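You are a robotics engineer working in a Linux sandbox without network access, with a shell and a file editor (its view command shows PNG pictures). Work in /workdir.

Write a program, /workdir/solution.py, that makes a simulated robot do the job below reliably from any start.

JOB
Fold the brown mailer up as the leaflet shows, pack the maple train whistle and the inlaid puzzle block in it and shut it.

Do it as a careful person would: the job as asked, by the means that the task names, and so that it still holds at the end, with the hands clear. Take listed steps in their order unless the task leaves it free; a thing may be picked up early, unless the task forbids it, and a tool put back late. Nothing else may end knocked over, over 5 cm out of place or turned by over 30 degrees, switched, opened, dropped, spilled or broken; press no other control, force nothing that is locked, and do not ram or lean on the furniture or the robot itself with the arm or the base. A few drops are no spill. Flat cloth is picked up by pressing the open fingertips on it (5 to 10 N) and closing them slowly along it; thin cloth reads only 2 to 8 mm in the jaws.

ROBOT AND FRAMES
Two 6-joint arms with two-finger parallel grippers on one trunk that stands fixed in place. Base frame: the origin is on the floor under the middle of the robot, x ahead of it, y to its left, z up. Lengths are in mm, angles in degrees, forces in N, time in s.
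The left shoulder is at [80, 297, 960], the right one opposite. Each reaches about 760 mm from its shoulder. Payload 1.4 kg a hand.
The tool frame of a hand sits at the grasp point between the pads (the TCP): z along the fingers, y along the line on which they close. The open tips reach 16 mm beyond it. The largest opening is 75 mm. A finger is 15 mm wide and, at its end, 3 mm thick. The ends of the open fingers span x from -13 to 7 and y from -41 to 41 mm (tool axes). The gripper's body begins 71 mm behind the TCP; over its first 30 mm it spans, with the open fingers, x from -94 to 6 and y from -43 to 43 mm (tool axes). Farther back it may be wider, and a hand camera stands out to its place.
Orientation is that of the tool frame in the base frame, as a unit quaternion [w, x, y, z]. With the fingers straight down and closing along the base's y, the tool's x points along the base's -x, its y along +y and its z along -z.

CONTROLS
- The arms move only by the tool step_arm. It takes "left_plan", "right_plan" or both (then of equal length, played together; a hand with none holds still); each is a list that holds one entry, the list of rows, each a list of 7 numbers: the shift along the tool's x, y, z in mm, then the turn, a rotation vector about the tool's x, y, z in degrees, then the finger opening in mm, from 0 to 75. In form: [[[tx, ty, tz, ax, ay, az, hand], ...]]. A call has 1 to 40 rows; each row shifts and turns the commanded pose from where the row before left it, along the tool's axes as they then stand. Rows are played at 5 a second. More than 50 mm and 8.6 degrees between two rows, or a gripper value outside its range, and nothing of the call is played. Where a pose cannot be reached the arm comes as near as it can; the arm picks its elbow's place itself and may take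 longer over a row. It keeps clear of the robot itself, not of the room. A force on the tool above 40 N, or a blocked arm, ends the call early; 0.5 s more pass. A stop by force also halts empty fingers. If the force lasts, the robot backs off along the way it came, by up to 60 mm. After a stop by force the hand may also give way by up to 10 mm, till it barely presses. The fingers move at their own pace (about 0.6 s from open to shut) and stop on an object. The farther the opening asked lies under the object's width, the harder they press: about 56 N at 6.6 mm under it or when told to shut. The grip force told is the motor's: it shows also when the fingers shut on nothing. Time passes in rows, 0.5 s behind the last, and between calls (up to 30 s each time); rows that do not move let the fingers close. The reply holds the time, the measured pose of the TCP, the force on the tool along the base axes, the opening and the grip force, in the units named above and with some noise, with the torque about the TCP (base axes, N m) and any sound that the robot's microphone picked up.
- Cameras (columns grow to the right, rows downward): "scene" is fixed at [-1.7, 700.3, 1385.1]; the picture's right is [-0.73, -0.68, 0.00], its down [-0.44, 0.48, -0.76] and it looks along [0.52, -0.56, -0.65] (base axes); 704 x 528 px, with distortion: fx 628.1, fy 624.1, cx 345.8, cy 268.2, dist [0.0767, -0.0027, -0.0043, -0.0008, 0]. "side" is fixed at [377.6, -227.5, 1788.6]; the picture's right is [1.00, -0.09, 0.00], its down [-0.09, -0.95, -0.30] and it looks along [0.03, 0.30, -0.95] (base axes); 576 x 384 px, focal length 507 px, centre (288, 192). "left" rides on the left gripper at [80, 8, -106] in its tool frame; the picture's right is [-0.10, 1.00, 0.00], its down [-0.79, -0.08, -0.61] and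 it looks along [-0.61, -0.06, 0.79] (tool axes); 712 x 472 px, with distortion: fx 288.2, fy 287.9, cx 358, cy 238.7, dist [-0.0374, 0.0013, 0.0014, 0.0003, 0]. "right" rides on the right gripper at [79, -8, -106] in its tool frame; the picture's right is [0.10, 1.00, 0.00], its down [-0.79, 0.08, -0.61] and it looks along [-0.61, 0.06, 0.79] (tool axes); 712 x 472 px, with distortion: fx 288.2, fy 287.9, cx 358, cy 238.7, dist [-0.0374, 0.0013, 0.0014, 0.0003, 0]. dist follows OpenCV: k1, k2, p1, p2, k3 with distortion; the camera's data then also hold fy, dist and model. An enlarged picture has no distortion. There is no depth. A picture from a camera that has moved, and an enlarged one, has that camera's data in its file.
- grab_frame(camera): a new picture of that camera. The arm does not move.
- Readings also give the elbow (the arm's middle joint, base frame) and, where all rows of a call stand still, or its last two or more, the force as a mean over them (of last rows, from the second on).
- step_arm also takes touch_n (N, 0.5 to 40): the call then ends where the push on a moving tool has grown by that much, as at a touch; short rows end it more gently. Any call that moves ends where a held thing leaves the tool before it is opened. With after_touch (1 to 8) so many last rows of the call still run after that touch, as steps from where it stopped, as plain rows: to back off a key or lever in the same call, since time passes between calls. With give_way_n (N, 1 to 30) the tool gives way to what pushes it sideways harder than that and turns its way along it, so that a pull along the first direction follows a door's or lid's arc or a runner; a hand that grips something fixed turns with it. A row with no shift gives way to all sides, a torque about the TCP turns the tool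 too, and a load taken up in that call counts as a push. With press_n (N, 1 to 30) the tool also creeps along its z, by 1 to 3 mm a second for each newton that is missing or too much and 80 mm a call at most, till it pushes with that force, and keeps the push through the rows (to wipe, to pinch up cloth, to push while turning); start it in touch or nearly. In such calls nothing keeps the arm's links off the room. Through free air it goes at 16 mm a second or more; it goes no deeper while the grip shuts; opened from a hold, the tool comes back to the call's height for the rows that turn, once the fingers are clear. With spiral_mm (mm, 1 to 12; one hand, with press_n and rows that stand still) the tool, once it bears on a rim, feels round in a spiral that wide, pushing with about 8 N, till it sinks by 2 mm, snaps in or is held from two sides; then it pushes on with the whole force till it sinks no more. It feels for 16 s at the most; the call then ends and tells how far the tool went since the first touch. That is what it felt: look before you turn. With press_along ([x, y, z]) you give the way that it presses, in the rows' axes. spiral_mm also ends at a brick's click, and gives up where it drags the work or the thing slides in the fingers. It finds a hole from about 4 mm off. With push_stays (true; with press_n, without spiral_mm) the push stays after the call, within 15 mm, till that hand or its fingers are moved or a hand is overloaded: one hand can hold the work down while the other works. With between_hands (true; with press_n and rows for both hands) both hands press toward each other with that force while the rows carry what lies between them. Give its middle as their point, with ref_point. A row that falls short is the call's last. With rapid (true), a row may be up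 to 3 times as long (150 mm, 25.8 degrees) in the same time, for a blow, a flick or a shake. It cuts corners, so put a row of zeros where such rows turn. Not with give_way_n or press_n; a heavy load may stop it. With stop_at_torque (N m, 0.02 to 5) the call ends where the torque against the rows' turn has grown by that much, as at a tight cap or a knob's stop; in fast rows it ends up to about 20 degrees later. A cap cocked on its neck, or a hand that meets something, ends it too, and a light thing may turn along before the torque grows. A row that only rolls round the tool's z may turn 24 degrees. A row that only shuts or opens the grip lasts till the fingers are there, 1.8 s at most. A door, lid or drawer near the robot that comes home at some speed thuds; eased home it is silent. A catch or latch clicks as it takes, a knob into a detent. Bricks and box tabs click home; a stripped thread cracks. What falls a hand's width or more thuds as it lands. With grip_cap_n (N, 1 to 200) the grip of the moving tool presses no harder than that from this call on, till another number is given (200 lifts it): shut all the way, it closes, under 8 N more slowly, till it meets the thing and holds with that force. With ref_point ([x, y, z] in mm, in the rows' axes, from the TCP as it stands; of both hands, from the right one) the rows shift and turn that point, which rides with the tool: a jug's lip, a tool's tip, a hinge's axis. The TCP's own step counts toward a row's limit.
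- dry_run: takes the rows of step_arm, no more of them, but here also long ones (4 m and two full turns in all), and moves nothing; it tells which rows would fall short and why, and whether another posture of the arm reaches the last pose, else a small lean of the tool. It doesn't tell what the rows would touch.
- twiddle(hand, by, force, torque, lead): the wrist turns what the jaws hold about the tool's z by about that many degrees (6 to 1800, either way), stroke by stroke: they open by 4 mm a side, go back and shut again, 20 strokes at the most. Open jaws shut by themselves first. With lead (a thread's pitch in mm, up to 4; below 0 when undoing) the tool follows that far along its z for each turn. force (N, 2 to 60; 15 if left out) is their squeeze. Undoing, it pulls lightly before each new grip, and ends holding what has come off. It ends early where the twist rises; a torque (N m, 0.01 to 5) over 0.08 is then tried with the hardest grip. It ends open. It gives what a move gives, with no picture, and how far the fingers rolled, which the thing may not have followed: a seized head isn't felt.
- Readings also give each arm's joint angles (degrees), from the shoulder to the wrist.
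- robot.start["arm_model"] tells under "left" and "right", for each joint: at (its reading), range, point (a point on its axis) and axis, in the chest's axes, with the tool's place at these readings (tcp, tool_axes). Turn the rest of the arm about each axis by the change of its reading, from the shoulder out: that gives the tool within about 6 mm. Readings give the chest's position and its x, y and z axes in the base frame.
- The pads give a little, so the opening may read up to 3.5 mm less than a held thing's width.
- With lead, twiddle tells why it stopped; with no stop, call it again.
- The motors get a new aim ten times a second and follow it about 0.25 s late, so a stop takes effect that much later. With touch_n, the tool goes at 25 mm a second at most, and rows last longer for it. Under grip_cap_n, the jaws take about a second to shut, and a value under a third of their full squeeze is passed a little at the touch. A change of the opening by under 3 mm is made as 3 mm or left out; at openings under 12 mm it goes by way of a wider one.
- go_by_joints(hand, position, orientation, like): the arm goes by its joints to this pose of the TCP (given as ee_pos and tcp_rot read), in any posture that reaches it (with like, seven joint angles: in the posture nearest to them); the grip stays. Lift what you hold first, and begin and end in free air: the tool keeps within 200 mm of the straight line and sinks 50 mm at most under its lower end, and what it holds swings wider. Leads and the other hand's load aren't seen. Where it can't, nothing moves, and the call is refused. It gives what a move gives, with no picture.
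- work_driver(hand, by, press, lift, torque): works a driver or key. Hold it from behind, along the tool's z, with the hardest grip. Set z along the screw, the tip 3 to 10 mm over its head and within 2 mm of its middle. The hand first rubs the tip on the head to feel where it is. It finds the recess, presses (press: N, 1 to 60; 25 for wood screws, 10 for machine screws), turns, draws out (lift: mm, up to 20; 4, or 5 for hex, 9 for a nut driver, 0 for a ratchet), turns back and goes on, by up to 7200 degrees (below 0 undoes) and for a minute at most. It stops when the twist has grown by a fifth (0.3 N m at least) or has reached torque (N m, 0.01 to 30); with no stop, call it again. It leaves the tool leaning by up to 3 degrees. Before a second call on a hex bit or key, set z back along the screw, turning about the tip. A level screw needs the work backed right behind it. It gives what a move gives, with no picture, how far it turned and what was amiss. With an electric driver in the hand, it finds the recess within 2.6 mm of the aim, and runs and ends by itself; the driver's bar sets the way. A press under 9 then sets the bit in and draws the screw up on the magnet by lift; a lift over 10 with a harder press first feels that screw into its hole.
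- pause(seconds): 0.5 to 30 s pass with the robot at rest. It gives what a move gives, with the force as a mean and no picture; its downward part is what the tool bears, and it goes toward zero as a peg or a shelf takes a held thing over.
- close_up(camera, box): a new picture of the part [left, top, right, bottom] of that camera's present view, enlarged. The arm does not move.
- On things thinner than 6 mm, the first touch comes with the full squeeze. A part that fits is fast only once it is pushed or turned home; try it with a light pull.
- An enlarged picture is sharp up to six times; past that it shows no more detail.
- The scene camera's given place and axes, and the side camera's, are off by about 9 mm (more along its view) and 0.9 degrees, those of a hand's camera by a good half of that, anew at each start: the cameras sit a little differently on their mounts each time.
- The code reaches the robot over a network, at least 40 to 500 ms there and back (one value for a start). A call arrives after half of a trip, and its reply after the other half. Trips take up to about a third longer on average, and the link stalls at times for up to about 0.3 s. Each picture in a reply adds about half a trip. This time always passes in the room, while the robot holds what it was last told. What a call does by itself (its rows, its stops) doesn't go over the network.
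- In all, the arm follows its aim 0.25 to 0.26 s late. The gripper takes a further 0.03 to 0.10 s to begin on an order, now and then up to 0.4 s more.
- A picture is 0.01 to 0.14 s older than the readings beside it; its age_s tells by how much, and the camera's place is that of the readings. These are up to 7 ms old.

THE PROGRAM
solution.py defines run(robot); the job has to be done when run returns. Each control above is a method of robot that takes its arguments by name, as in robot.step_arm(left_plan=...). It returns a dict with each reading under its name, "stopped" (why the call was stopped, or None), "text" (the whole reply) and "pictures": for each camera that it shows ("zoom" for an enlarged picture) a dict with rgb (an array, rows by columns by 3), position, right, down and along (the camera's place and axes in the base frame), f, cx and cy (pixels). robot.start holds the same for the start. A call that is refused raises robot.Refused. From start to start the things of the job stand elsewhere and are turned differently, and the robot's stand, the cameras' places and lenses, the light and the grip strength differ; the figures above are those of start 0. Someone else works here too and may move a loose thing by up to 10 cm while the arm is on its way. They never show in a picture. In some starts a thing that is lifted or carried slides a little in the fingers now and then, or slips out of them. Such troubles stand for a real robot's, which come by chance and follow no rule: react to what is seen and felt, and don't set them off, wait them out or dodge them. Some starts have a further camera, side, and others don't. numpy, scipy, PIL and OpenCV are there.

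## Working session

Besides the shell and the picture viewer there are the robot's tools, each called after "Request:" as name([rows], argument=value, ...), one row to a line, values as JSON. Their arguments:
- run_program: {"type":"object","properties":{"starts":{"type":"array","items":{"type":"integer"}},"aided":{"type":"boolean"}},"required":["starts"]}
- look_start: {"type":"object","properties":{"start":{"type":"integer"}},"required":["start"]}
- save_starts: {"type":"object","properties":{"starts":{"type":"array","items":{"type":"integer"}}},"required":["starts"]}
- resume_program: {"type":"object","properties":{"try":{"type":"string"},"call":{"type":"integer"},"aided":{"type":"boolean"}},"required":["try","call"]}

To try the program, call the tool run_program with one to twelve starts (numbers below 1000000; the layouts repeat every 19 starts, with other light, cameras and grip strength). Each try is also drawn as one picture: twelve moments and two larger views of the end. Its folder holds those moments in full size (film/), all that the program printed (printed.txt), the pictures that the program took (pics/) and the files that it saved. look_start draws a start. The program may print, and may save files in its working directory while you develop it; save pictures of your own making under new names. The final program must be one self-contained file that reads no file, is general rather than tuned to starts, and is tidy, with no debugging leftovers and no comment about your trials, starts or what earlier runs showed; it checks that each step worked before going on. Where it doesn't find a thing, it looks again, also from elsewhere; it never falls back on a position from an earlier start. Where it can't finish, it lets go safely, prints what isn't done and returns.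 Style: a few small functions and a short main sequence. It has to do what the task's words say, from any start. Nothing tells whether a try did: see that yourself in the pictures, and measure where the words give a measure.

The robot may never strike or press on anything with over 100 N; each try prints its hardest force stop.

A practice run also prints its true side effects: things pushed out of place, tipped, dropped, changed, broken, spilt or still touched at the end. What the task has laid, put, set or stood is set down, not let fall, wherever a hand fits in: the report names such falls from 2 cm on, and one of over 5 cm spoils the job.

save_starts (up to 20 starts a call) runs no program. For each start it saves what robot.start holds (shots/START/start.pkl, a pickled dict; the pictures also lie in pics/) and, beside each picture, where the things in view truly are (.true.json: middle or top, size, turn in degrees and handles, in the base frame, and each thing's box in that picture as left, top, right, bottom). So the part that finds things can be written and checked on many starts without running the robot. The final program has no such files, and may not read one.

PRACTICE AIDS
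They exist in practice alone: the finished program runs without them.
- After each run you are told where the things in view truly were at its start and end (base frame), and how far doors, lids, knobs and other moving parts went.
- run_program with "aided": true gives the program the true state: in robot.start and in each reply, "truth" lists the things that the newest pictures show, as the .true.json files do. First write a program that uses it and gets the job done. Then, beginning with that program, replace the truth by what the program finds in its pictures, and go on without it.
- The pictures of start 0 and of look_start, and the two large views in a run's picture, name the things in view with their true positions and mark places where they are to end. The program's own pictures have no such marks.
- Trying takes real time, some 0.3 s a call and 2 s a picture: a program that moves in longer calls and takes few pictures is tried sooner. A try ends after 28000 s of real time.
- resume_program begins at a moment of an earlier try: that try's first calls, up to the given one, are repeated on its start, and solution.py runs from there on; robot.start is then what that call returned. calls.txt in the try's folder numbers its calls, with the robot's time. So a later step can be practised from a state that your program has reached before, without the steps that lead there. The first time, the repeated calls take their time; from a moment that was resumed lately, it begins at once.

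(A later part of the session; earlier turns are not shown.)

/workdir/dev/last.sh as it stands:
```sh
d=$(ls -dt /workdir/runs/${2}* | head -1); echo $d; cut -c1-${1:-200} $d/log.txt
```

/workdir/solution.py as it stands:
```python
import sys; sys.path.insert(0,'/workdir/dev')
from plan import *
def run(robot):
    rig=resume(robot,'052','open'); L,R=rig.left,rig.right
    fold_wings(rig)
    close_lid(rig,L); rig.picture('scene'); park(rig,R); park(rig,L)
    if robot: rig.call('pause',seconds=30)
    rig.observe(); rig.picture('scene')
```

```bash
cd /workdir; for r in 050 053 054 055; do sh dev/last.sh 175 $r | grep -v 'come' | head -22; done; sed -n 3,40p runs/052_start9/solution.py
```

```text
/workdir/runs/050_start9
[229] 0 8 real -0.4 l[-5.4 93.6 10. ] F[-4  0  9] w8/49 F=88 B=84 LO=90 LT=70 LI=110 Lf=90 Lb=90 RO=1 RT=1 RI=2 Rf=79 Rb=-1 | [420. 184.  14.] z742 t0
[230] -4 10 real 2.4 l[-6.5 92.3  9.7] F[-3  4 11] w9/51 F=88 B=84 LO=90 LT=71 LI=109 Lf=90 Lb=90 RO=1 RT=1 RI=2 Rf=79 Rb=-1 | [420. 184.  14.] z741 t0
[231] -8 12 real 4.4 l[-6.3 91.3  9.4] F[-5 10 14] w9/52 F=88 B=84 LO=90 LT=74 LI=107 Lf=90 Lb=90 RO=1 RT=1 RI=2 Rf=79 Rb=-1 | [421. 183.  14.] z741 t0
[232] -12 14 real 5.5 l[-2.2 85.5  8.9] F[-1 13 15] w11/53 F=89 B=84 LO=90 LT=76 LI=104 Lf=90 Lb=90 RT=1 RI=2 Rf=79 Rb=-1 | [426. 179.  13.] z741 t0
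   >> 233 heard: click, click
[233] -16 16 real 9.2 l[-2.7 85.9  8.3] F[-4 15 18] w14/53 F=89 B=84 LO=90 LT=81 LI=100 Lf=90 Lb=90 RT=1 RI=2 Rf=79 Rb=-1 | [427. 178.  13.] z741 t0
[234] -20 16 real 13.0 l[-2.4 87.3  7.5] F[-4 15 19] w18/53 F=89 B=84 LO=90 LT=82 LI=98 Lf=90 Lb=90 RT=1 RI=2 Rf=79 Rb=-1 | [427. 177.  13.] z741 t0
[235] -24 16 real 16.7 l[-2.7 88.1  7.3] F[-4 16 20] w22/53 F=89 B=84 LO=90 LT=84 LI=96 Lf=90 Lb=90 RT=1 RI=2 Rf=79 Rb=-1 | [427. 177.  13.] z741 t0
[236] -10 10 real 4.7 l[-2.6 84.4  8.2] F[2 7 7] w10/52 F=89 B=84 LO=90 LT=82 LI=98 Lf=90 Lb=90 RT=1 RI=2 Rf=79 Rb=-1 | [427. 177.  14.] z741 t0
[237] 0 4 real -0.1 l[-6.1 92.1  8.8] F[ 2 -2  1] w8/45 F=89 B=86 LO=90 LT=80 LI=100 Lf=90 Lb=90 RT=1 RI=2 Rf=79 Rb=-1 | [421. 183.  14.] z742 t0
[238] out l[-7.3 92.2 84.7] F[ 1 -2 -2] w27/0 F=89 B=88 lid=-1 LO=90 LT=79 LI=100 Lf=90 Lb=90 RT=1 RI=2 Rf=79 Rb=-1 | [421. 183.  14.] z742 t0
MARK side 238 t=781 F=89 B=88 lid=-1 LO=90 LT=79 LI=100 Lf=90 Lb=90 RT=1 RI=2 Rf=79 Rb=-1 | [421. 183.  14.] z742 t0
/workdir/runs/053_start9
[281] carried r[ -3.1 -87.6  13.6] F[1 2 0] w8/54 F=88 B=88 LO=90 LT=78 LI=101 Lf=90 Lb=90 RO=90 RT=73 RI=107 Rf=90 Rb=90 | [379. 130.   5.] z744 t1
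[282] down [ -3.1 -88.9  18.1] [-3. -2.  5.] w8/53 real 0.7 90 78 101 90 73 107 [379. 129.   6.]
[283] open [ -4.4 -93.2  17. ] [-1. -1.  1.] w16/0 real 0.4 90 78 101 90 74 105 [382. 126.   6.]
[284] up [ -7.1 -96.8  38.4] [-0.  0. -2.] w16/0 real -0.3 90 78 101 90 75 104 [382. 123.   6.]
[285] 0 0 [ -7.1 -96.5  39.2] [-1. -0. -0.] w9/52 real -0.3 90 78 101 90 75 105 [382. 121.   6.]
[286] 0 4 [ -8.4 -97.   38.9] [-1. -0.  1.] w8/53 real -0.2 90 78 101 90 75 105 [382. 121.   6.]
[287] 6 6 [ -6.1 -84.6  39.1] [-1. -3.  4.] w9/53 real -2.4 90 78 101 90 76 104 [386. 132.   5.]
   >> 288 heard: click, click
[288] 12 8 [ -3.7 -73.2  39.9] [-2. -5.  7.] w9/53 real -5.3 90 78 101 90 79 101 [389. 145.   4.]
[289] 18 8 [ -1.5 -65.5  42.8] [-2. -5.  8.] w10/53 real -8.6 90 78 101 90 83 97 [391. 153.   5.]
[290] out [ -5.7 -95.4  84.6] [2. 3. 0.] w32/0 real -0.1 90 78 101 90 80 99 [387. 135.   6.]
[291] t=948 observe F=89 B=89 LO=90 LT=78 LI=101 Lf=90 Lb=90 RO=90 RT=80 RI=99 Rf=90 Rb=90 | [387. 135.   6.] z741 t0
/workdir/runs/054_start9
[230] away r[-58.1 -65.2  60.6] F[ 4  2 -1] w32/0 F=88 B=84 LO=90 LT=70 LI=110 Lf=90 Lb=90 RO=1 RT=1 RI=2 Rf=79 Rb=-1 | [420. 184.  14.] z742 t0
[233] open [-6.1 92.8 10.3] [-2.  0.  0.] w15/1 real -0.7 83 90 68 106 [419. 186.  14.]
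[234] up [-6.9 93.2 41.1] [-0. -1. -2.] w15/1 real -0.7 83 90 68 106 [417. 187.  15.]
[235] 0 0 [-6.3 92.8 42.4] [ 1. -1. -0.] w8/53 real -0.7 83 90 68 112 [416. 183.  14.]
[236] 0 4 [-13.2  95.2  41. ] [-1.  0.  0.] w8/53 real -0.3 83 90 68 112 [409. 183.  14.]
[237] 6 6 [-12.   86.2  36. ] [-2.  2.  3.] w8/54 real 2.7 83 90 69 111 [414. 176.  15.]
[238] 12 8 [-5.6 74.3 36.8] [-3.  3.  6.] w9/53 real 5.4 83 90 71 110 [424. 166.  14.]
[239] 18 8 [ 3.1 59.4 38.4] [-2.  3.  7.] w9/53 real 7.0 83 90 71 109 [437. 153.  14.]
[240] 24 8 [12.6 42.  40.6] [-3.  3.  9.] w9/53 real 9.0 83 90 72 108 [453. 139.  15.]
[241] 30 8 [23.7 26.4 41.8] [-4.  3. 11.] w10/53 real 11.0 83 90 73 108 [471. 126.  17.]
[242] out [-4.8 92.4 86.1] [ 2. -1. -1.] w32/1 real -0.6 82 87 54 87 [411. 194.  15.]
[243] t=801 observe F=83 B=80 LO=53 LT=40 LI=65 Lf=90 Lb=86 RO=1 RT=1 RI=2 Rf=79 Rb=-1 | [308. 210.  10.] z800 t80
/workdir/runs/055_start9
[322] around r[ 62.6 -68.7 107. ] F[-2 -2  2] w32/0  | [383. 134.   1.] z741 t0
[323] shut r[ 64.4 -67.6 108. ] F[-2 -1  1] w2/53  | [385. 134.   1.] z742 t1
[323] t=1026 observe  | [385. 134.   1.] z742 t1
roll tuck [-2. 10. 13. 17. 18.  9. 28. 27. 27.] 4.037649082233756
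[326] roll l[ 97.2  -1.2 209.8] F[4 0 1] w32/0  | [385. 135.   1.] z742 t1
[327] roll l[ 80.4   1.6 210.8] F[ 5 -1  0] w50/0 tuck=7 | [378. 138.   3.] z743 t0
[328] roll l[ 69.6   1.9 208.7] F[6 1 5] w50/0 tuck=12 | [375. 137.   4.] z742 t0
[329] roll l[ 67.7   1.7 198.2] F[5 0 7] w50/0 tuck=17 | [374. 136.   5.] z741 t0
[330] roll l[ 72.1   0.6 185.2] F[3 2 5] w50/0 tuck=22 | [374. 136.   5.] z742 t0
[331] roll l[ 77.9   0.3 165.8] F[2 1 5] w42/0 tuck=26 | [374. 136.   5.] z741 t0
[332] roll l[ 75.5  -0.3 160.1] F[2 0 4] w28/0 tuck=22 | [374. 137.   4.] z741 t0
[334] flat l[ 74.1  -0.5 148.3] F[1 0 3] w0/38 tuck=20 | [373. 137.   4.] z741 t0
[335] unrolled l[ 56.4  30.7 201.4] F[ 2 -1 -1] w65/0 tuck=18 | [351. 143.   8.] z744 t1
[335] t=1076 observe tuck=18 | [351. 143.   8.] z744 t1
MARK tuck 335 t=1076 tuck=18 | [351. 143.   8.] z744 t1
roll left wing [ 9. 22. 23. 26. 17.  9. 23. 21. 18.] 2.3723091478804537
[342] roll l[ 93.8 117.7 122.1] F[ 2  2 -1] w32/0 tuck=9 | [377. 137.   3.] z742 t1
[343] roll l[ 73.1 119.5 122.3] F[ 2  1 -1] w47/0 tuck=9 | [377. 137.   3.] z742 t1
[344] roll l[ 62.9 113.9 122.5] F[ 1  2 -2] w47/0 tuck=9 LW=10 | [375. 137.   4.] z742 t0
[345] roll l[ 57.4 103.3 123.8] F[ 3  3 -1] w47/1 tuck=9 LW=10 | [370. 136.   5.] z742 t1
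[346] roll l[ 56.9  88.3 124.8] F[ 4  4 -1] w47/1 tuck=9 LW=6 | [367. 135.   5.] z743 t1
def run(robot):
    rig=resume(robot,'051','open'); L,R=rig.left,rig.right
    def st(tag,arm): a=rig.true_angles(); log(f'[{rig.n}]',tag,rig.tip(arm),(rig.belief.place[:3,:3].T@arm.force).round(),f'w{arm.width:.0f}/{arm.squeeze:.0f} real {np.degrees((inverse(rig.belief.place)@arm.tool)[1,2]):.1f}',*[round(a[k]) for s in (1,-1) for k in flap_of(s)],rig.true_place())
    side=-1; W=R; P=rig.belief.place
    def way(lean,down,w=0,z=44): return touch((-4,side*95,z),turn(X,side*lean)@aim(0,70),w,0,(0,0,-down)).within(P)
    travel(rig,W,way(0,0,28,85)); rig.settle(W); rig.move({W:[way(0,0,28)]},pace=8)
    for lean,down in ((0,0),(0,4),(6,6),(12,8),(18,8),(24,8),(30,8)):
        rig.move({W:[way(lean,down)]},pace=6,rest=4); st(f'{lean} {down}',W)
    rig.move({W:[way(20,3,0),way(20,0,32),way(0,0,32,85)]},pace=10); st('out',W); park(rig,R); rig.observe()
    side=1; W=L; P=rig.belief.place
    def way(z,down): return touch((0,side*93,z),aim(-90,90)@turn(Y,0),50,0,(0,0,-down)).within(P)
    def way(z,down):
        w=touch((0,side*92.5,z),aim(90,90),50,0,(0,0,-down)); return Way(w.tool@pose((3,0,0)),50,w.push).within(P)
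    log(ease(W,way(62,0)))
    travel(rig,W,way(80,0)); rig.settle(W)
    for down in (0,5,10,15,20,25,10,0):
        rig.move({W:[way(63,down)]},pace=5,rest=4); st(f'press {down}',W)
    rig.move({W:[way(90,0)]},pace=10); st('out',W); park(rig,L); rig.observe(); rig.mark('open')
```

```bash
cd /workdir; wc -l src/*.py dev/*.py; cat src/a_geometry.py src/b_arm.py src/c_mailer.py
```

```text
    87 src/a_geometry.py
    74 src/b_arm.py
   104 src/c_mailer.py
   197 src/d_vision.py
   147 src/e_rig.py
   202 src/f_moves.py
   177 src/g_walls.py
   167 src/h_sides.py
   156 src/j_lid.py
     9 dev/build.py
  1327 dev/core.py
     4 dev/dry.py
    54 dev/exp.py
    65 dev/geo.py
    19 dev/grid.py
   113 dev/harness.py
    14 dev/layouts.py
   145 dev/lib.py
   107 dev/model.py
    15 dev/mont.py
    45 dev/plan.py
     9 dev/t1.py
     4 dev/t10.py
    20 dev/t11.py
     6 dev/t12.py
    15 dev/t13.py
    21 dev/t14.py
    25 dev/t15.py
     8 dev/t16.py
    12 dev/t17.py
    16 dev/t18.py
     6 dev/t19.py
    21 dev/t2.py
    11 dev/t20.py
    14 dev/t21.py
    20 dev/t22.py
    11 dev/t23.py
     6 dev/t24.py
     7 dev/t25.py
    27 dev/t26.py
    31 dev/t3.py
    13 dev/t4.py
    24 dev/t5.py
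    21 dev/t6.py
    13 dev/t7.py
    12 dev/t8.py
    16 dev/t9.py
    17 dev/top.py
    54 dev/vis0.py
  3688 total
"""Fold a roll-end mailer (FEFCO 0427), pack a whistle and a puzzle block in it and shut it.

Lengths are in mm, angles in degrees, forces in N; a pose is a 4 x 4 matrix. The mailer's own frame
lies on the table under the middle of its floor, x toward the lid and y to the left.
"""
import re
from contextlib import contextmanager
from dataclasses import dataclass, replace
from functools import cache

import cv2
import numpy as np
from scipy.ndimage import gaussian_filter1d, map_coordinates
from scipy.spatial.distance import cdist
from scipy.spatial.transform import Rotation

X, Y, Z = np.eye(3)
TABLE = 740.0


class Unfinished(Exception):
    """A step that could not be made to work."""


# ---------------------------------------------------------------- geometry

def vec(*values):
    return np.array(values, float)


def unit(v):
    return v / np.linalg.norm(v, axis=-1, keepdims=True)


def dot(a, b):
    return (a * b).sum(-1)


def turn(axis, angle):
    return Rotation.from_rotvec(np.multiply.outer(angle, axis), degrees=True).as_matrix()


def pose(position=(0, 0, 0), rotation=np.eye(3)):
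    matrix = np.zeros(np.broadcast_shapes(np.shape(position)[:-1], rotation.shape[:-2]) + (4, 4))
    matrix[..., :3, :3], matrix[..., :3, 3], matrix[..., 3, 3] = rotation, position, 1
    return matrix


def inverse(matrix):
    return pose(-matrix[:3, :3].T @ matrix[:3, 3], matrix[:3, :3].T)


def apply(matrix, points):
    shift = matrix[..., :3, 3] if np.ndim(points) == 1 else matrix[..., None, :3, 3]
    return np.asarray(points, float) @ matrix[..., :3, :3].swapaxes(-1, -2) + shift


def from_twist(twist):
    return pose(twist[:3], turn(twist[3:], 1))


def to_twist(matrix):
    return np.r_[matrix[:3, 3], Rotation.from_matrix(matrix[:3, :3]).as_rotvec(degrees=True)]


def axes_from(z, x):
    y = unit(np.cross(z, x))
    return np.stack([np.cross(y, unit(z)), y, unit(z)], -1)


def aim(heading, pitch, roll=0):
    """Tool axes with the fingers toward a heading, pitched below level; unrolled, they close sideways."""
    return turn(Z, heading) @ turn(Y, pitch - 90) @ np.diag([-1.0, 1, -1]) @ turn(Z, roll)


def cos_sin(angle):
    return np.cos(np.radians(angle)), np.sin(np.radians(angle))


def between(a, b, angle):
    """The direction at an angle from one direction toward another, square to it."""
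    cos, sin = cos_sin(np.expand_dims(angle, -1))
    return cos * a + sin * b


def wrapped(angle, period=360):
    return (angle + period / 2) % period - period / 2
# ---------------------------------------------------------------- arm kinematics

LEFT, RIGHT = 1, -1
HAND = {LEFT: "left", RIGHT: "right"}
UPPER_ARM, FOREARM, ELBOW_BEND, WRIST_LINK = 264.0, 252.2, 13.77, 74.0
WRIST = vec(-44, 0, -166.3)                      # the wrist's centre in the tool frame
JOINT_LOW, JOINT_HIGH = vec(-147, -87, 30, -87, 3, -117), vec(172, 117, 174, 87, 177, 117)
STIFFNESS = vec(80, 80, 80, 12, 12, 12)          # N m / rad
FRICTION_LAG = vec(0.17, 0.58, 0.2, 0.15, 0.3, 0.3)
DROOP = vec(0, -0.6, 0, 0, 0, 0)                 # what the commands must make up for the arm's weight
SAG = vec(0, 0.14, 0, 0.3, 0.7, 0.5) / 100       # hidden bend for each mm of the gripper's lever
FINGERTIP = vec(5, 0, 15.5)


def shoulder(side):
    return vec(60, 300 * side, 960)


def linkage(side, joints):
    """A point on each joint's axis, these axes, and the tool's pose, for one set of angles or many."""
    swing, upper, elbow, pitch, yaw, roll = np.moveaxis(joints, -1, 0)
    forward, hand = between(X, Y, -side * swing), upper + elbow + pitch
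    across = np.cross(Z, forward)
    root = shoulder(side) + 20 * forward
    middle = root + UPPER_ARM * between(Z, forward, upper)
    bend = middle + FOREARM * between(Z, forward, upper + elbow - ELBOW_BEND)
    wrist = bend + WRIST_LINK * between(Z, forward, hand)
    fingers = between(between(Z, forward, hand), across, side * (yaw - 90))
    tool = axes_from(fingers, between(Z, forward, hand + 90)) @ turn(Z, -side * roll)
    points = np.broadcast_arrays(shoulder(side), root, middle, bend, wrist, wrist)
    axes = np.broadcast_arrays(-side * Z, across, across, across, side * between(Z, forward, hand - 90), -side * fingers)
    return np.stack(points, -2), np.stack(axes, -2), pose(wrist - tool @ WRIST, tool)


def solve_joints(side, tool):
    """Joint angles for a tool pose; out of reach, the elbow's angle comes out below its limit."""
    wrist = apply(tool, WRIST) - shoulder(side)
    heading = np.degrees(np.arctan2(wrist[..., 1], wrist[..., 0]))
    forward, thumb, fingers = between(X, Y, heading), tool[..., :3, 0], tool[..., :3, 2]
    hand = (np.degrees(np.arctan2(dot(fingers, forward), fingers[..., 2])) + 45) % 360 - 45
    rise, run = cos_sin(hand)
    out, up = dot(wrist, forward) - 20 - WRIST_LINK * run, wrist[..., 2] - WRIST_LINK * rise
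    stretch = (out ** 2 + up ** 2 - UPPER_ARM ** 2 - FOREARM ** 2) / (2 * UPPER_ARM * FOREARM)
    elbow = np.arccos(np.clip(stretch, -1, 1))
    upper = np.degrees(np.arctan2(out, up) - np.arctan2(FOREARM * np.sin(elbow), UPPER_ARM + FOREARM * np.cos(elbow)))
    elbow = np.degrees(elbow) + ELBOW_BEND
    yaw = np.degrees(np.arcsin(np.clip(dot(fingers, np.cross(Z, forward)), -1, 1)))
    unrolled = between(Z, forward, hand + 90)
    roll = np.degrees(np.arctan2(dot(np.cross(unrolled, thumb), fingers), dot(unrolled, thumb)))
    return np.stack([-side * heading, upper, elbow, hand - upper - elbow, 90 + side * yaw, -side * roll], -1)


def joint_torques(side, joints, force, point):
    """Torques (N mm) with which the joints exert a force at a point given in the tool frame."""
    points, axes, tool = linkage(side, joints)
    return np.cross(axes, apply(tool, point)[..., None, :] - points) @ force


def sag(side, joints):
    return SAG * joint_torques(side, joints, -Z, (-40, 0, -100))


def true_pose(side, joints, errors):
    """Where the tool is at these readings; errors are six joint offsets and a shift."""
    return pose(errors[6:9]) @ linkage(side, joints + errors[:6] + sag(side, joints))[2]


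def readings_for(side, tool, errors):
    joints = solve_joints(side, pose(-errors[6:9]) @ tool) - errors[:6]
    return joints - sag(side, joints)


def joint_margin(joints):
    return np.minimum(joints - JOINT_LOW, JOINT_HIGH - joints).min(-1)
# ---------------------------------------------------------------- the mailer's shape

BOARD = 3.0


@dataclass
class Panel:
    parent: str
    hinge: np.ndarray      # a point on the crease, in the flat blank
    axis: np.ndarray
    corners: np.ndarray    # convex outline in the flat blank, counter-clockwise


def make_panels():
    def panel(parent, hinge, axis, corners):
        hull = cv2.convexHull(np.float32(corners))[:, 0]
        return Panel(parent, vec(*hinge, BOARD / 2), axis, hull.astype(float))

    def mirrored(corners, sx, sy):
        return [(sx * x, sy * y) for x, y in corners]

    def wide(corners):
        return corners + mirrored(corners, 1, -1)

    def long(corners, side):
        return mirrored(corners, 1, side) + mirrored(corners, -1, side)

    ear = [(62, 95), (116, 95), (114, 125.5), (100, 150.3), (66, 150.3), (62, 147)]
    wing = [(121.5, 88), (227, 88), (209.5, 137.5), (170.5, 137.5), (154, 129.5), (141, 121), (132, 113),
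            (126, 105), (122.3, 96)]
    panels = {
        "floor": panel("", (0, 0), X, wide([(59, 98.2), (-59, 98.2)])),
        "front": panel("floor", (-59, 0), Y, wide([(-59, 95.7), (-118.3, 95.7)])),
        "back": panel("floor", (59, 0), -Y, wide([(59, 95.7), (118.5, 95.7)])),
        "lid": panel("back", (118.3, 0), -Y, wide([(118.5, 88), (233.7, 88)])),
        "tuck": panel("lid", (233.7, 0), -Y, wide([(233.7, 82.7), (264, 82.7), (276, 80), (284, 71), (286.5, 60)])),
    }
    for side, name in HAND.items():
        for part, parent, crease, corners in (
                ("outer", "floor", 98.2, long([(60.6, 98.2), (60.6, 157.5)], side)),
                ("rim", f"{name} outer", 157.3, long([(56.6, 157.5), (56.6, 164)], side)),
                ("inner", f"{name} rim", 164, long([(56.3, 164), (53.6, 222)], side)),
                ("front ear", "front", 95, mirrored(ear, -1, side)),
                ("back ear", "back", 95, mirrored(ear, 1, side)),
                ("wing", "lid", 87.7, mirrored(wing, 1, side))):
            panels[f"{name} {part}"] = panel(parent, (0, side * crease), side * X, corners)
    return panels


PANELS = make_panels()
HINGES = list(PANELS)[1:]


def panel_pose(name, angles):
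    """The pose that takes a panel from the flat blank to where it is when the creases are at these angles."""
    if name == "floor":
        return np.eye(4)
    panel = PANELS[name]
    fold = turn(panel.axis, angles[name])
    return panel_pose(panel.parent, angles) @ pose(panel.hinge - fold @ panel.hinge, fold)


def panel_poses(place, angles):
    return {name: place @ panel_pose(name, angles) for name in PANELS}


def carried_by(name):
    """The hinges between a panel and the floor."""
    return [] if name == "floor" else [name] + carried_by(PANELS[name].parent)


def edge_normals(corners):
    edges = np.roll(corners, -1, 0) - corners
    return unit(np.column_stack([edges[:, 1], -edges[:, 0]]))


NORMALS = {name: edge_normals(panel.corners) for name, panel in PANELS.items()}


def outside_by(name, points):
    """How far points of the flat blank's plane lie outside a panel (below zero: inside)."""
    return (points[..., :2] @ NORMALS[name].T - (PANELS[name].corners * NORMALS[name]).sum(1)).max(-1)


def outline_samples(spacing=4.0):
    """Points along all panels' borders: (panel, point, outward normal, the crease it lies on or '')."""
    samples = []
    for name, panel in PANELS.items():
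        for start, end, normal in zip(panel.corners, np.roll(panel.corners, -1, 0), NORMALS[name]):
            count = max(1, int(np.linalg.norm(end - start) / spacing))
            for point in start + np.outer((np.arange(count) + 0.5) / count, end - start):
                joined = [other for other in PANELS if outside_by(other, point + normal) < 0.3 and other != name]
                crease = max(joined + [name], key=list(PANELS).index) if joined else ""
                if name.endswith("inner") and abs(point[1]) > 221 and 19 < abs(point[0]) < 43:
                    point = point + 3 * normal
                if not (name == "front" and point[0] < -118 and abs(point[1]) < 12):
                    samples.append((name, (*point, 0), (*normal, 0), crease))
    for x in np.r_[-41:-20:spacing, 21:42:spacing]:
        for y, inward in ((89.7, 1), (94.6, -1), (-89.7, -1), (-94.6, 1)):
            samples.append(("floor", (x, y, 0), (0, inward, 0), ""))
    return [np.array(column) for column in zip(*samples)]


SAMPLE_PANEL, SAMPLE_POINT, SAMPLE_NORMAL, SAMPLE_CREASE = outline_samples()
```

```bash
cd /workdir; cat src/d_vision.py src/e_rig.py
```

```text
# ---------------------------------------------------------------- pictures

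class Picture:
    """A camera's picture, with the arm's readings if the camera rides on a hand."""

    def __init__(self, camera, data, arm=None):
        self.camera, self.data, self.side = camera, data, arm and arm.side
        self.nominal = pose(data["position"], axes_from(vec(*data["along"]), vec(*data["right"])))
        if arm:
            self.joints, self.mount = arm.joints, inverse(arm.reading) @ self.nominal
        self.rgb = cv2.GaussianBlur(data["rgb"].astype(np.float32), (0, 0), 0.6)
        red, green, blue = self.rgb.transpose(2, 0, 1)
        self.tan = red - blue + 0.15 * green
        dark = (self.rgb.max(2) < 95) & (red - blue < 0.22 * red + 6)
        solid = cv2.morphologyEx(np.uint8(dark), cv2.MORPH_OPEN, np.ones((9, 9)))
        self.blocked = cv2.dilate(solid, np.ones((9, 9)))

    def place(self, errors):
        if self.side:
            return true_pose(self.side, self.joints, errors) @ self.mount @ from_twist(errors[9:])
        return self.nominal @ from_twist(errors)

    def pixels(self, local):
        """Pixels of points given in the camera's frame."""
        depth = np.maximum(local[..., 2], 1e-3)
        x, y = local[..., 0] / depth, local[..., 1] / depth
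        k1, k2, p1, p2, k3 = self.data.get("dist", np.zeros(5))
        r2 = np.minimum(x * x + y * y, 4)
        gain = 1 + r2 * (k1 + r2 * (k2 + r2 * k3))
        x, y = x * gain + 2 * p1 * x * y + p2 * (r2 + 2 * x * x), y * gain + p1 * (r2 + 2 * y * y) + 2 * p2 * x * y
        return np.stack([self.data["cx"] + self.data["f"] * x,
                         self.data["cy"] + self.data.get("fy", self.data["f"]) * y], -1)

    def holds(self, pixels, border=4):
        return ((pixels > border) & (pixels < vec(*self.tan.shape[::-1]) - 1 - border)).all(-1)


def sample(image, pixels, order=1):
    return map_coordinates(image, [pixels[..., 1], pixels[..., 0]], order=order, mode="nearest")


@dataclass
class Outline:
    """The border points of the mailer that a camera should see."""
    index: np.ndarray
    points: np.ndarray
    pixels: np.ndarray
    normals: np.ndarray


def visible_outline(picture, camera, poses, angles):
    eye = camera[:3, 3]
    points, outward = np.zeros((2, len(SAMPLE_PANEL), 3))
    along, seen = np.zeros_like(points), np.zeros(len(points), bool)
    folded = np.isin(SAMPLE_CREASE, [name for name in HINGES if angles[name] > 40])
    for name, panel in poses.items():
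        mine = SAMPLE_PANEL == name
        local = apply(inverse(panel), eye)
        inner_face = local[2] > BOARD / 2
        points[mine] = apply(panel, SAMPLE_POINT[mine] + Z * BOARD * inner_face)
        outward[mine] = SAMPLE_NORMAL[mine] @ panel[:3, :3].T
        along[mine] = np.cross(panel[:3, 2], outward[mine])
        facing = abs(unit(local - SAMPLE_POINT[mine])[:, 2]) > 0.12
        seen[mine] = facing & ((SAMPLE_CREASE[mine] == "") | (folded[mine] & ~inner_face))
    for name, panel in poses.items():
        local, start = apply(inverse(panel), eye), apply(inverse(panel), points)
        share = (BOARD / 2 - start[:, 2]) / (local[2] - start[:, 2] + 1e-9)
        hit = start + share[:, None] * (local - start)
        seen &= (SAMPLE_PANEL == name) | (share < 0) | (share > 1) | (outside_by(name, hit) > 0.5)
    back = inverse(camera)
    pixels = picture.pixels(apply(back, points))
    seen &= picture.holds(pixels) & (apply(back, points)[:, 2] > 30)
    index = np.flatnonzero(seen)
    index = index[sample(picture.blocked, pixels[index], 0) == 0]
    points, pixels = points[index], pixels[index]
    tangents = picture.pixels(apply(back, points + along[index])) - pixels
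    normals = unit(tangents[:, ::-1] * (1, -1))
    normals *= np.sign(((picture.pixels(apply(back, points + outward[index])) - pixels) * normals).sum(1))[:, None]
    return Outline(index, points, pixels, normals)


def edge_offsets(picture, outline, reach):
    """For each outline point, how far along its normal the board's face ends, and whether it clearly does."""
    steps = np.arange(-reach - 3, reach + 3.1, 0.5)
    line = outline.pixels[:, None] + steps[:, None] * outline.normals[:, None]
    profile = sample(picture.tan, line)
    drop = -2 * gaussian_filter1d(profile, 1.5 if reach < 10 else 3, axis=1, order=1)
    drop = np.maximum(drop, -0.5 * drop * (reach < 10))
    drop *= (sample(picture.blocked, line, 0) == 0) & picture.holds(line, 1) & (abs(steps) <= reach)
    best = np.clip((drop * np.exp(-0.5 * (steps / reach) ** 2)).argmax(1), 1, len(steps) - 2)
    before, peak, after = (drop[np.arange(len(best)), best + k] for k in (-1, 0, 1))
    offsets = steps[best] + 0.25 * np.clip((before - after) / (before - 2 * peak + after - 1e-9), -1, 1)
    return offsets, peak > 4


# ---------------------------------------------------------------- what is known from the pictures

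ARM_DOUBT = vec(0.5, 0.8, 0.8, 3, 1.3, 2.5, 15, 8, 5, 3.5, 3.5, 5, 0.4, 0.4, 0.4)
FIXED_CAMERA_DOUBT = vec(6, 6, 12, 0.6, 0.6, 0.6)
SHAKE = vec(0.8, 0.8, 0.8, 0.15, 0.15, 0.15)     # what the arm's model leaves unexplained in one picture


class Belief:
    """A Gaussian estimate of the arms' and cameras' errors, the mailer's place and its crease angles."""

    def __init__(self):
        doubts = {"left": ARM_DOUBT, "right": ARM_DOUBT, "scene": FIXED_CAMERA_DOUBT, "side": FIXED_CAMERA_DOUBT,
                  "shake": SHAKE, "place": vec(15, 15, 2), **{name: vec(0.05) for name in HINGES}}
        ends = np.cumsum([len(doubt) for doubt in doubts.values()])
        self.slots = {name: np.arange(end - len(doubts[name]), end) for name, end in zip(doubts, ends)}
        self.mean = np.zeros(ends[-1])
        self.covariance = np.diag(np.concatenate(list(doubts.values())) ** 2)

    def __getitem__(self, name):
        values = self.mean[self.slots[name]]
        return values if len(values) > 1 else values[0]

    def doubt(self, name):
        return np.sqrt(np.diag(self.covariance)[self.slots[name]])

    def reset(self, name, value, doubt):
        slots = self.slots[name]
        self.mean[slots] = value
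        self.covariance[slots, :] = self.covariance[:, slots] = 0
        self.covariance[slots, slots] = np.square(doubt)

    def loosen(self, name, doubt):
        self.covariance[self.slots[name], self.slots[name]] += np.square(doubt)

    @contextmanager
    def supposing(self, changes):
        known = self.mean.copy()
        for name, value in changes.items():
            self.mean[self.slots[name]] = value
        yield
        self.mean = known

    @property
    def place(self):
        x, y, heading = self["place"]
        return pose((x, y, TABLE), turn(Z, heading))

    @property
    def angles(self):
        return {name: self[name] for name in HINGES}

    def camera(self, picture):
        return picture.place(self[picture.camera]) @ from_twist(self["shake"])

    def outline(self, picture):
        return visible_outline(picture, self.camera(picture), panel_poses(self.place, self.angles), self.angles)

    def slopes(self, picture, outline):
        """How far each outline point moves along its normal for a unit change of each unknown."""
        camera, errors = self.camera(picture), self[picture.camera]
        local = apply(inverse(camera), outline.points)
        by_local = np.stack([((picture.pixels(local + 0.01 * axis) - outline.pixels) * outline.normals).sum(1) / 0.01
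                             for axis in (X, Y, Z)], 1)
        by_world = by_local @ camera[:3, :3].T

        def by_turning(axis, centre):
            return np.radians((np.cross(axis, outline.points - centre) * by_world).sum(1))

        slopes = np.zeros((len(local), len(self.mean)))
        by_camera = -np.hstack([by_local, np.radians(np.cross(local, by_local))])
        back = inverse(picture.place(errors))
        twists = [to_twist(back @ picture.place(errors + 0.01 * change)) / 0.01 for change in np.eye(len(errors))]
        slopes[:, self.slots[picture.camera]] = by_camera @ np.transpose(twists)
        slopes[:, self.slots["shake"]] = by_camera
        slopes[:, self.slots["place"]] = np.column_stack([by_world[:, :2], by_turning(Z, self.place[:3, 3])])
        for name, panel in panel_poses(self.place, self.angles).items():
            if name != "floor":
                moved = np.isin(SAMPLE_PANEL[outline.index], [other for other in PANELS if name in carried_by(other)])
                slopes[:, self.slots[name][0]] = moved * by_turning(panel[:3, :3] @ PANELS[name].axis,
                                                                    apply(panel, PANELS[name].hinge))
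        return slopes

    def refine(self, picture):
        """Fit the outline to a picture's edges; gives the outline and which of its points found their edge."""
        self.reset("shake", 0, SHAKE)
        prior, information = self.mean.copy(), np.linalg.inv(self.covariance)
        for reach in (40, 26, 16, 10, 6, 4, 3, 3):
            outline = self.outline(picture)
            slopes = self.slopes(picture, outline)
            offsets, clear = edge_offsets(picture, outline, reach)
            spread = np.sqrt((slopes @ self.covariance * slopes).sum(1))
            if len(spread) and reach > 3 * np.percentile(spread, 95) + 6:
                continue
            change = np.zeros_like(prior)
            for scale in np.maximum(0.5, reach / vec(3, 3, 4, 6, 8, 8)):
                misses = offsets - slopes @ change
                weights = clear / (1 + (misses / scale) ** 2) ** 2 / (3 * scale) ** 2
                total = information + slopes.T @ (slopes * weights[:, None])
                change = np.linalg.solve(total, slopes.T @ (weights * offsets) + information @ (prior - self.mean))
            self.mean += change
        self.covariance = np.linalg.inv(total)
        return outline, clear & (abs(misses) < 1.2)
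# ---------------------------------------------------------------- moving the arms

@dataclass
class Way:
    """A waypoint: the tool's true pose, the opening, and a force for the fingertips to exert there."""
    tool: np.ndarray
    opening: float
    push: tuple = (0, 0, 0)
    at: tuple = tuple(FINGERTIP)       # where the force acts, in the tool frame

    def shifted(self, shift):
        return replace(self, tool=pose(shift) @ self.tool, push=(0, 0, 0))

    def within(self, frame):
        """This waypoint, given in a frame, in the base frame."""
        return Way(frame @ self.tool, self.opening, frame[:3, :3] @ vec(*self.push))

    def toward(self, other, share):
        twist = to_twist(inverse(self.tool) @ other.tool)
        tool = self.tool @ from_twist(share * twist)
        tip = (1 - share) * apply(self.tool, FINGERTIP) + share * apply(other.tool, FINGERTIP)
        tool[:3, 3] += tip - apply(tool, FINGERTIP)
        return Way(tool, (1 - share) * self.opening + share * other.opening,
                   (1 - share) * vec(*self.push) + share * vec(*other.push), other.at)


def steps_between(start, end, pace, turn_pace):
    twist = to_twist(inverse(start) @ end)
    return int(np.ceil(max(np.linalg.norm(twist[:3]) / pace, np.linalg.norm(twist[3:]) / turn_pace, 1e-3)))


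class Arm:
    """One arm: its last readings, the waypoint it is bound for and the command that takes it there."""

    def __init__(self, side, belief, reply):
        self.side, self.name, self.belief = side, HAND[side], belief
        self.read(reply)
        self.opening = min(self.width, 75.0)
        self.trim = np.zeros(6)
        self.restart()

    def read(self, reply):
        w, x, y, z = reply[f"{self.name}_tcp_rot"]
        self.reading = pose(reply[f"{self.name}_ee_pos"], Rotation.from_quat([x, y, z, w]).as_matrix())
        self.joints = solve_joints(self.side, self.reading)
        self.width, self.squeeze = reply[f"{self.name}_gripper_width"], reply[f"{self.name}_finger_force"]
        self.force = vec(*reply.get(f"{self.name}_mean force", reply[f"{self.name}_contact_force"]))

    def restart(self):
        """Take the present readings for the command, as the robot does after a stop."""
        self.command, self.goal, self.push = self.joints, self.joints, (0, 0, 0)
        self.heading = np.zeros(6)

    def tool_at(self, joints):
        return true_pose(self.side, joints, self.belief[self.name])

    def joints_for(self, tool):
        return readings_for(self.side, tool, self.belief[self.name])

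    @property
    def tool(self):
        return self.tool_at(self.joints)

    @property
    def way(self):
        return Way(self.tool_at(self.goal), self.opening, self.push)

    def command_for(self, way):
        """Joint command for the next waypoint, ahead of it by the friction's lag and the springs' give."""
        joints = np.clip(self.joints_for(way.tool), JOINT_LOW, JOINT_HIGH)
        self.heading = np.clip(self.heading + (joints - self.goal) / 0.25, -1, 1)
        self.goal, self.push, self.opening = joints, way.push, way.opening * (way.opening > 12)
        give = np.degrees(joint_torques(self.side, joints, vec(*way.push), way.at) / 1000 / STIFFNESS)
        return np.clip(joints + give + FRICTION_LAG * self.heading + self.trim, JOINT_LOW, JOINT_HIGH)


class Rig:
    """The robot: both arms, the cameras and what has been learnt from them."""

    def __init__(self, robot):
        self.robot, self.belief = robot, Belief()
        self.arms = {side: Arm(side, self.belief, robot.start) for side in HAND}
        self.left, self.right = self.arms[LEFT], self.arms[RIGHT]
        self.heard = ""
        self.far_end = 600.0                     # beyond this x the leaflet may stand
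        self.tray = pose((400, -250, TABLE))

    def call(self, control, **arguments):
        reply = getattr(self.robot, control)(**arguments)
        if "left_ee_pos" in reply:
            self.heard += reply["text"]
            for arm in self.arms.values():
                arm.read(reply)
        return reply

    def picture(self, camera):
        data = self.call("grab_frame", camera=camera)["pictures"][camera]
        return Picture(camera, data, {arm.name: arm for arm in self.arms.values()}.get(camera))

    def look(self, camera):
        return self.belief.refine(self.picture(camera))

    def move(self, paths, pace=35, rest=1, again=2, **options):
        """Play the waypoints of one or both arms together, at so many mm a row; go on after a stop that has passed."""
        rows, legs = {arm: [] for arm in paths}, []
        for leg in range(max(map(len, paths.values()))):
            spans = {arm: (arm.way, path[min(leg, len(path) - 1)]) for arm, path in paths.items()}
            count = max(steps_between(start.tool, end.tool, pace, min(7, pace / 2)) for start, end in spans.values())
            for step in range(1, count + 1):
                self.add_rows(rows, {arm: start.toward(end, step / count) for arm, (start, end) in spans.items()})
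            legs += [leg] * (max(map(len, rows.values())) - len(legs))
        for arm in rows:
            rows[arm] += [[0.0] * 6 + [float(arm.opening)]] * rest
        for first in range(0, len(legs) + rest, 40):
            reply = self.call("step_arm", **{f"{arm.name}_plan": [rows[arm][first:first + 40]] for arm in rows}, **options)
            if reply["stopped"] or "out of reach" in reply["text"]:
                for arm in rows:
                    arm.restart()
                if not again or max(np.linalg.norm(arm.force) for arm in rows) > 20:
                    return False
                row = re.search(r"row (\d+)", reply["text"])
                leg = legs[min(first + (int(row[1]) - 1 if row else 0), len(legs) - 1)]
                left = {arm: path[min(leg, len(path) - 1):] for arm, path in paths.items()}
                return self.move(left, min(pace, 15), rest, again - 1, **options)
        return True

    @staticmethod
    def add_rows(rows, ways):
        spans = {arm: (arm.command, arm.command_for(way)) for arm, way in ways.items()}
        count = max(steps_between(linkage(arm.side, start)[2], linkage(arm.side, end)[2], 45, 8)
                    for arm, (start, end) in spans.items())
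        for arm, (start, end) in spans.items():
            tools = [linkage(arm.side, joints)[2] for joints in np.linspace(start, end, count + 1)]
            rows[arm] += [[*to_twist(inverse(before) @ after).tolist(), float(arm.opening)]
                          for before, after in zip(tools, tools[1:])]
            arm.command = end

    def settle(self, *arms, within=1.2, most=3):
        """Correct the commands, by so many degrees at most, until the fingertips read where they are bound."""
        for _ in range(4):
            off = [arm for arm in arms
                   if np.linalg.norm(apply(arm.tool, FINGERTIP) - apply(arm.way.tool, FINGERTIP)) > within]
            if not off:
                return
            for arm in off:
                arm.trim = np.clip(arm.trim + 0.8 * (arm.goal - arm.joints), -most, most)
            self.move({arm: [arm.way] for arm in off})
```

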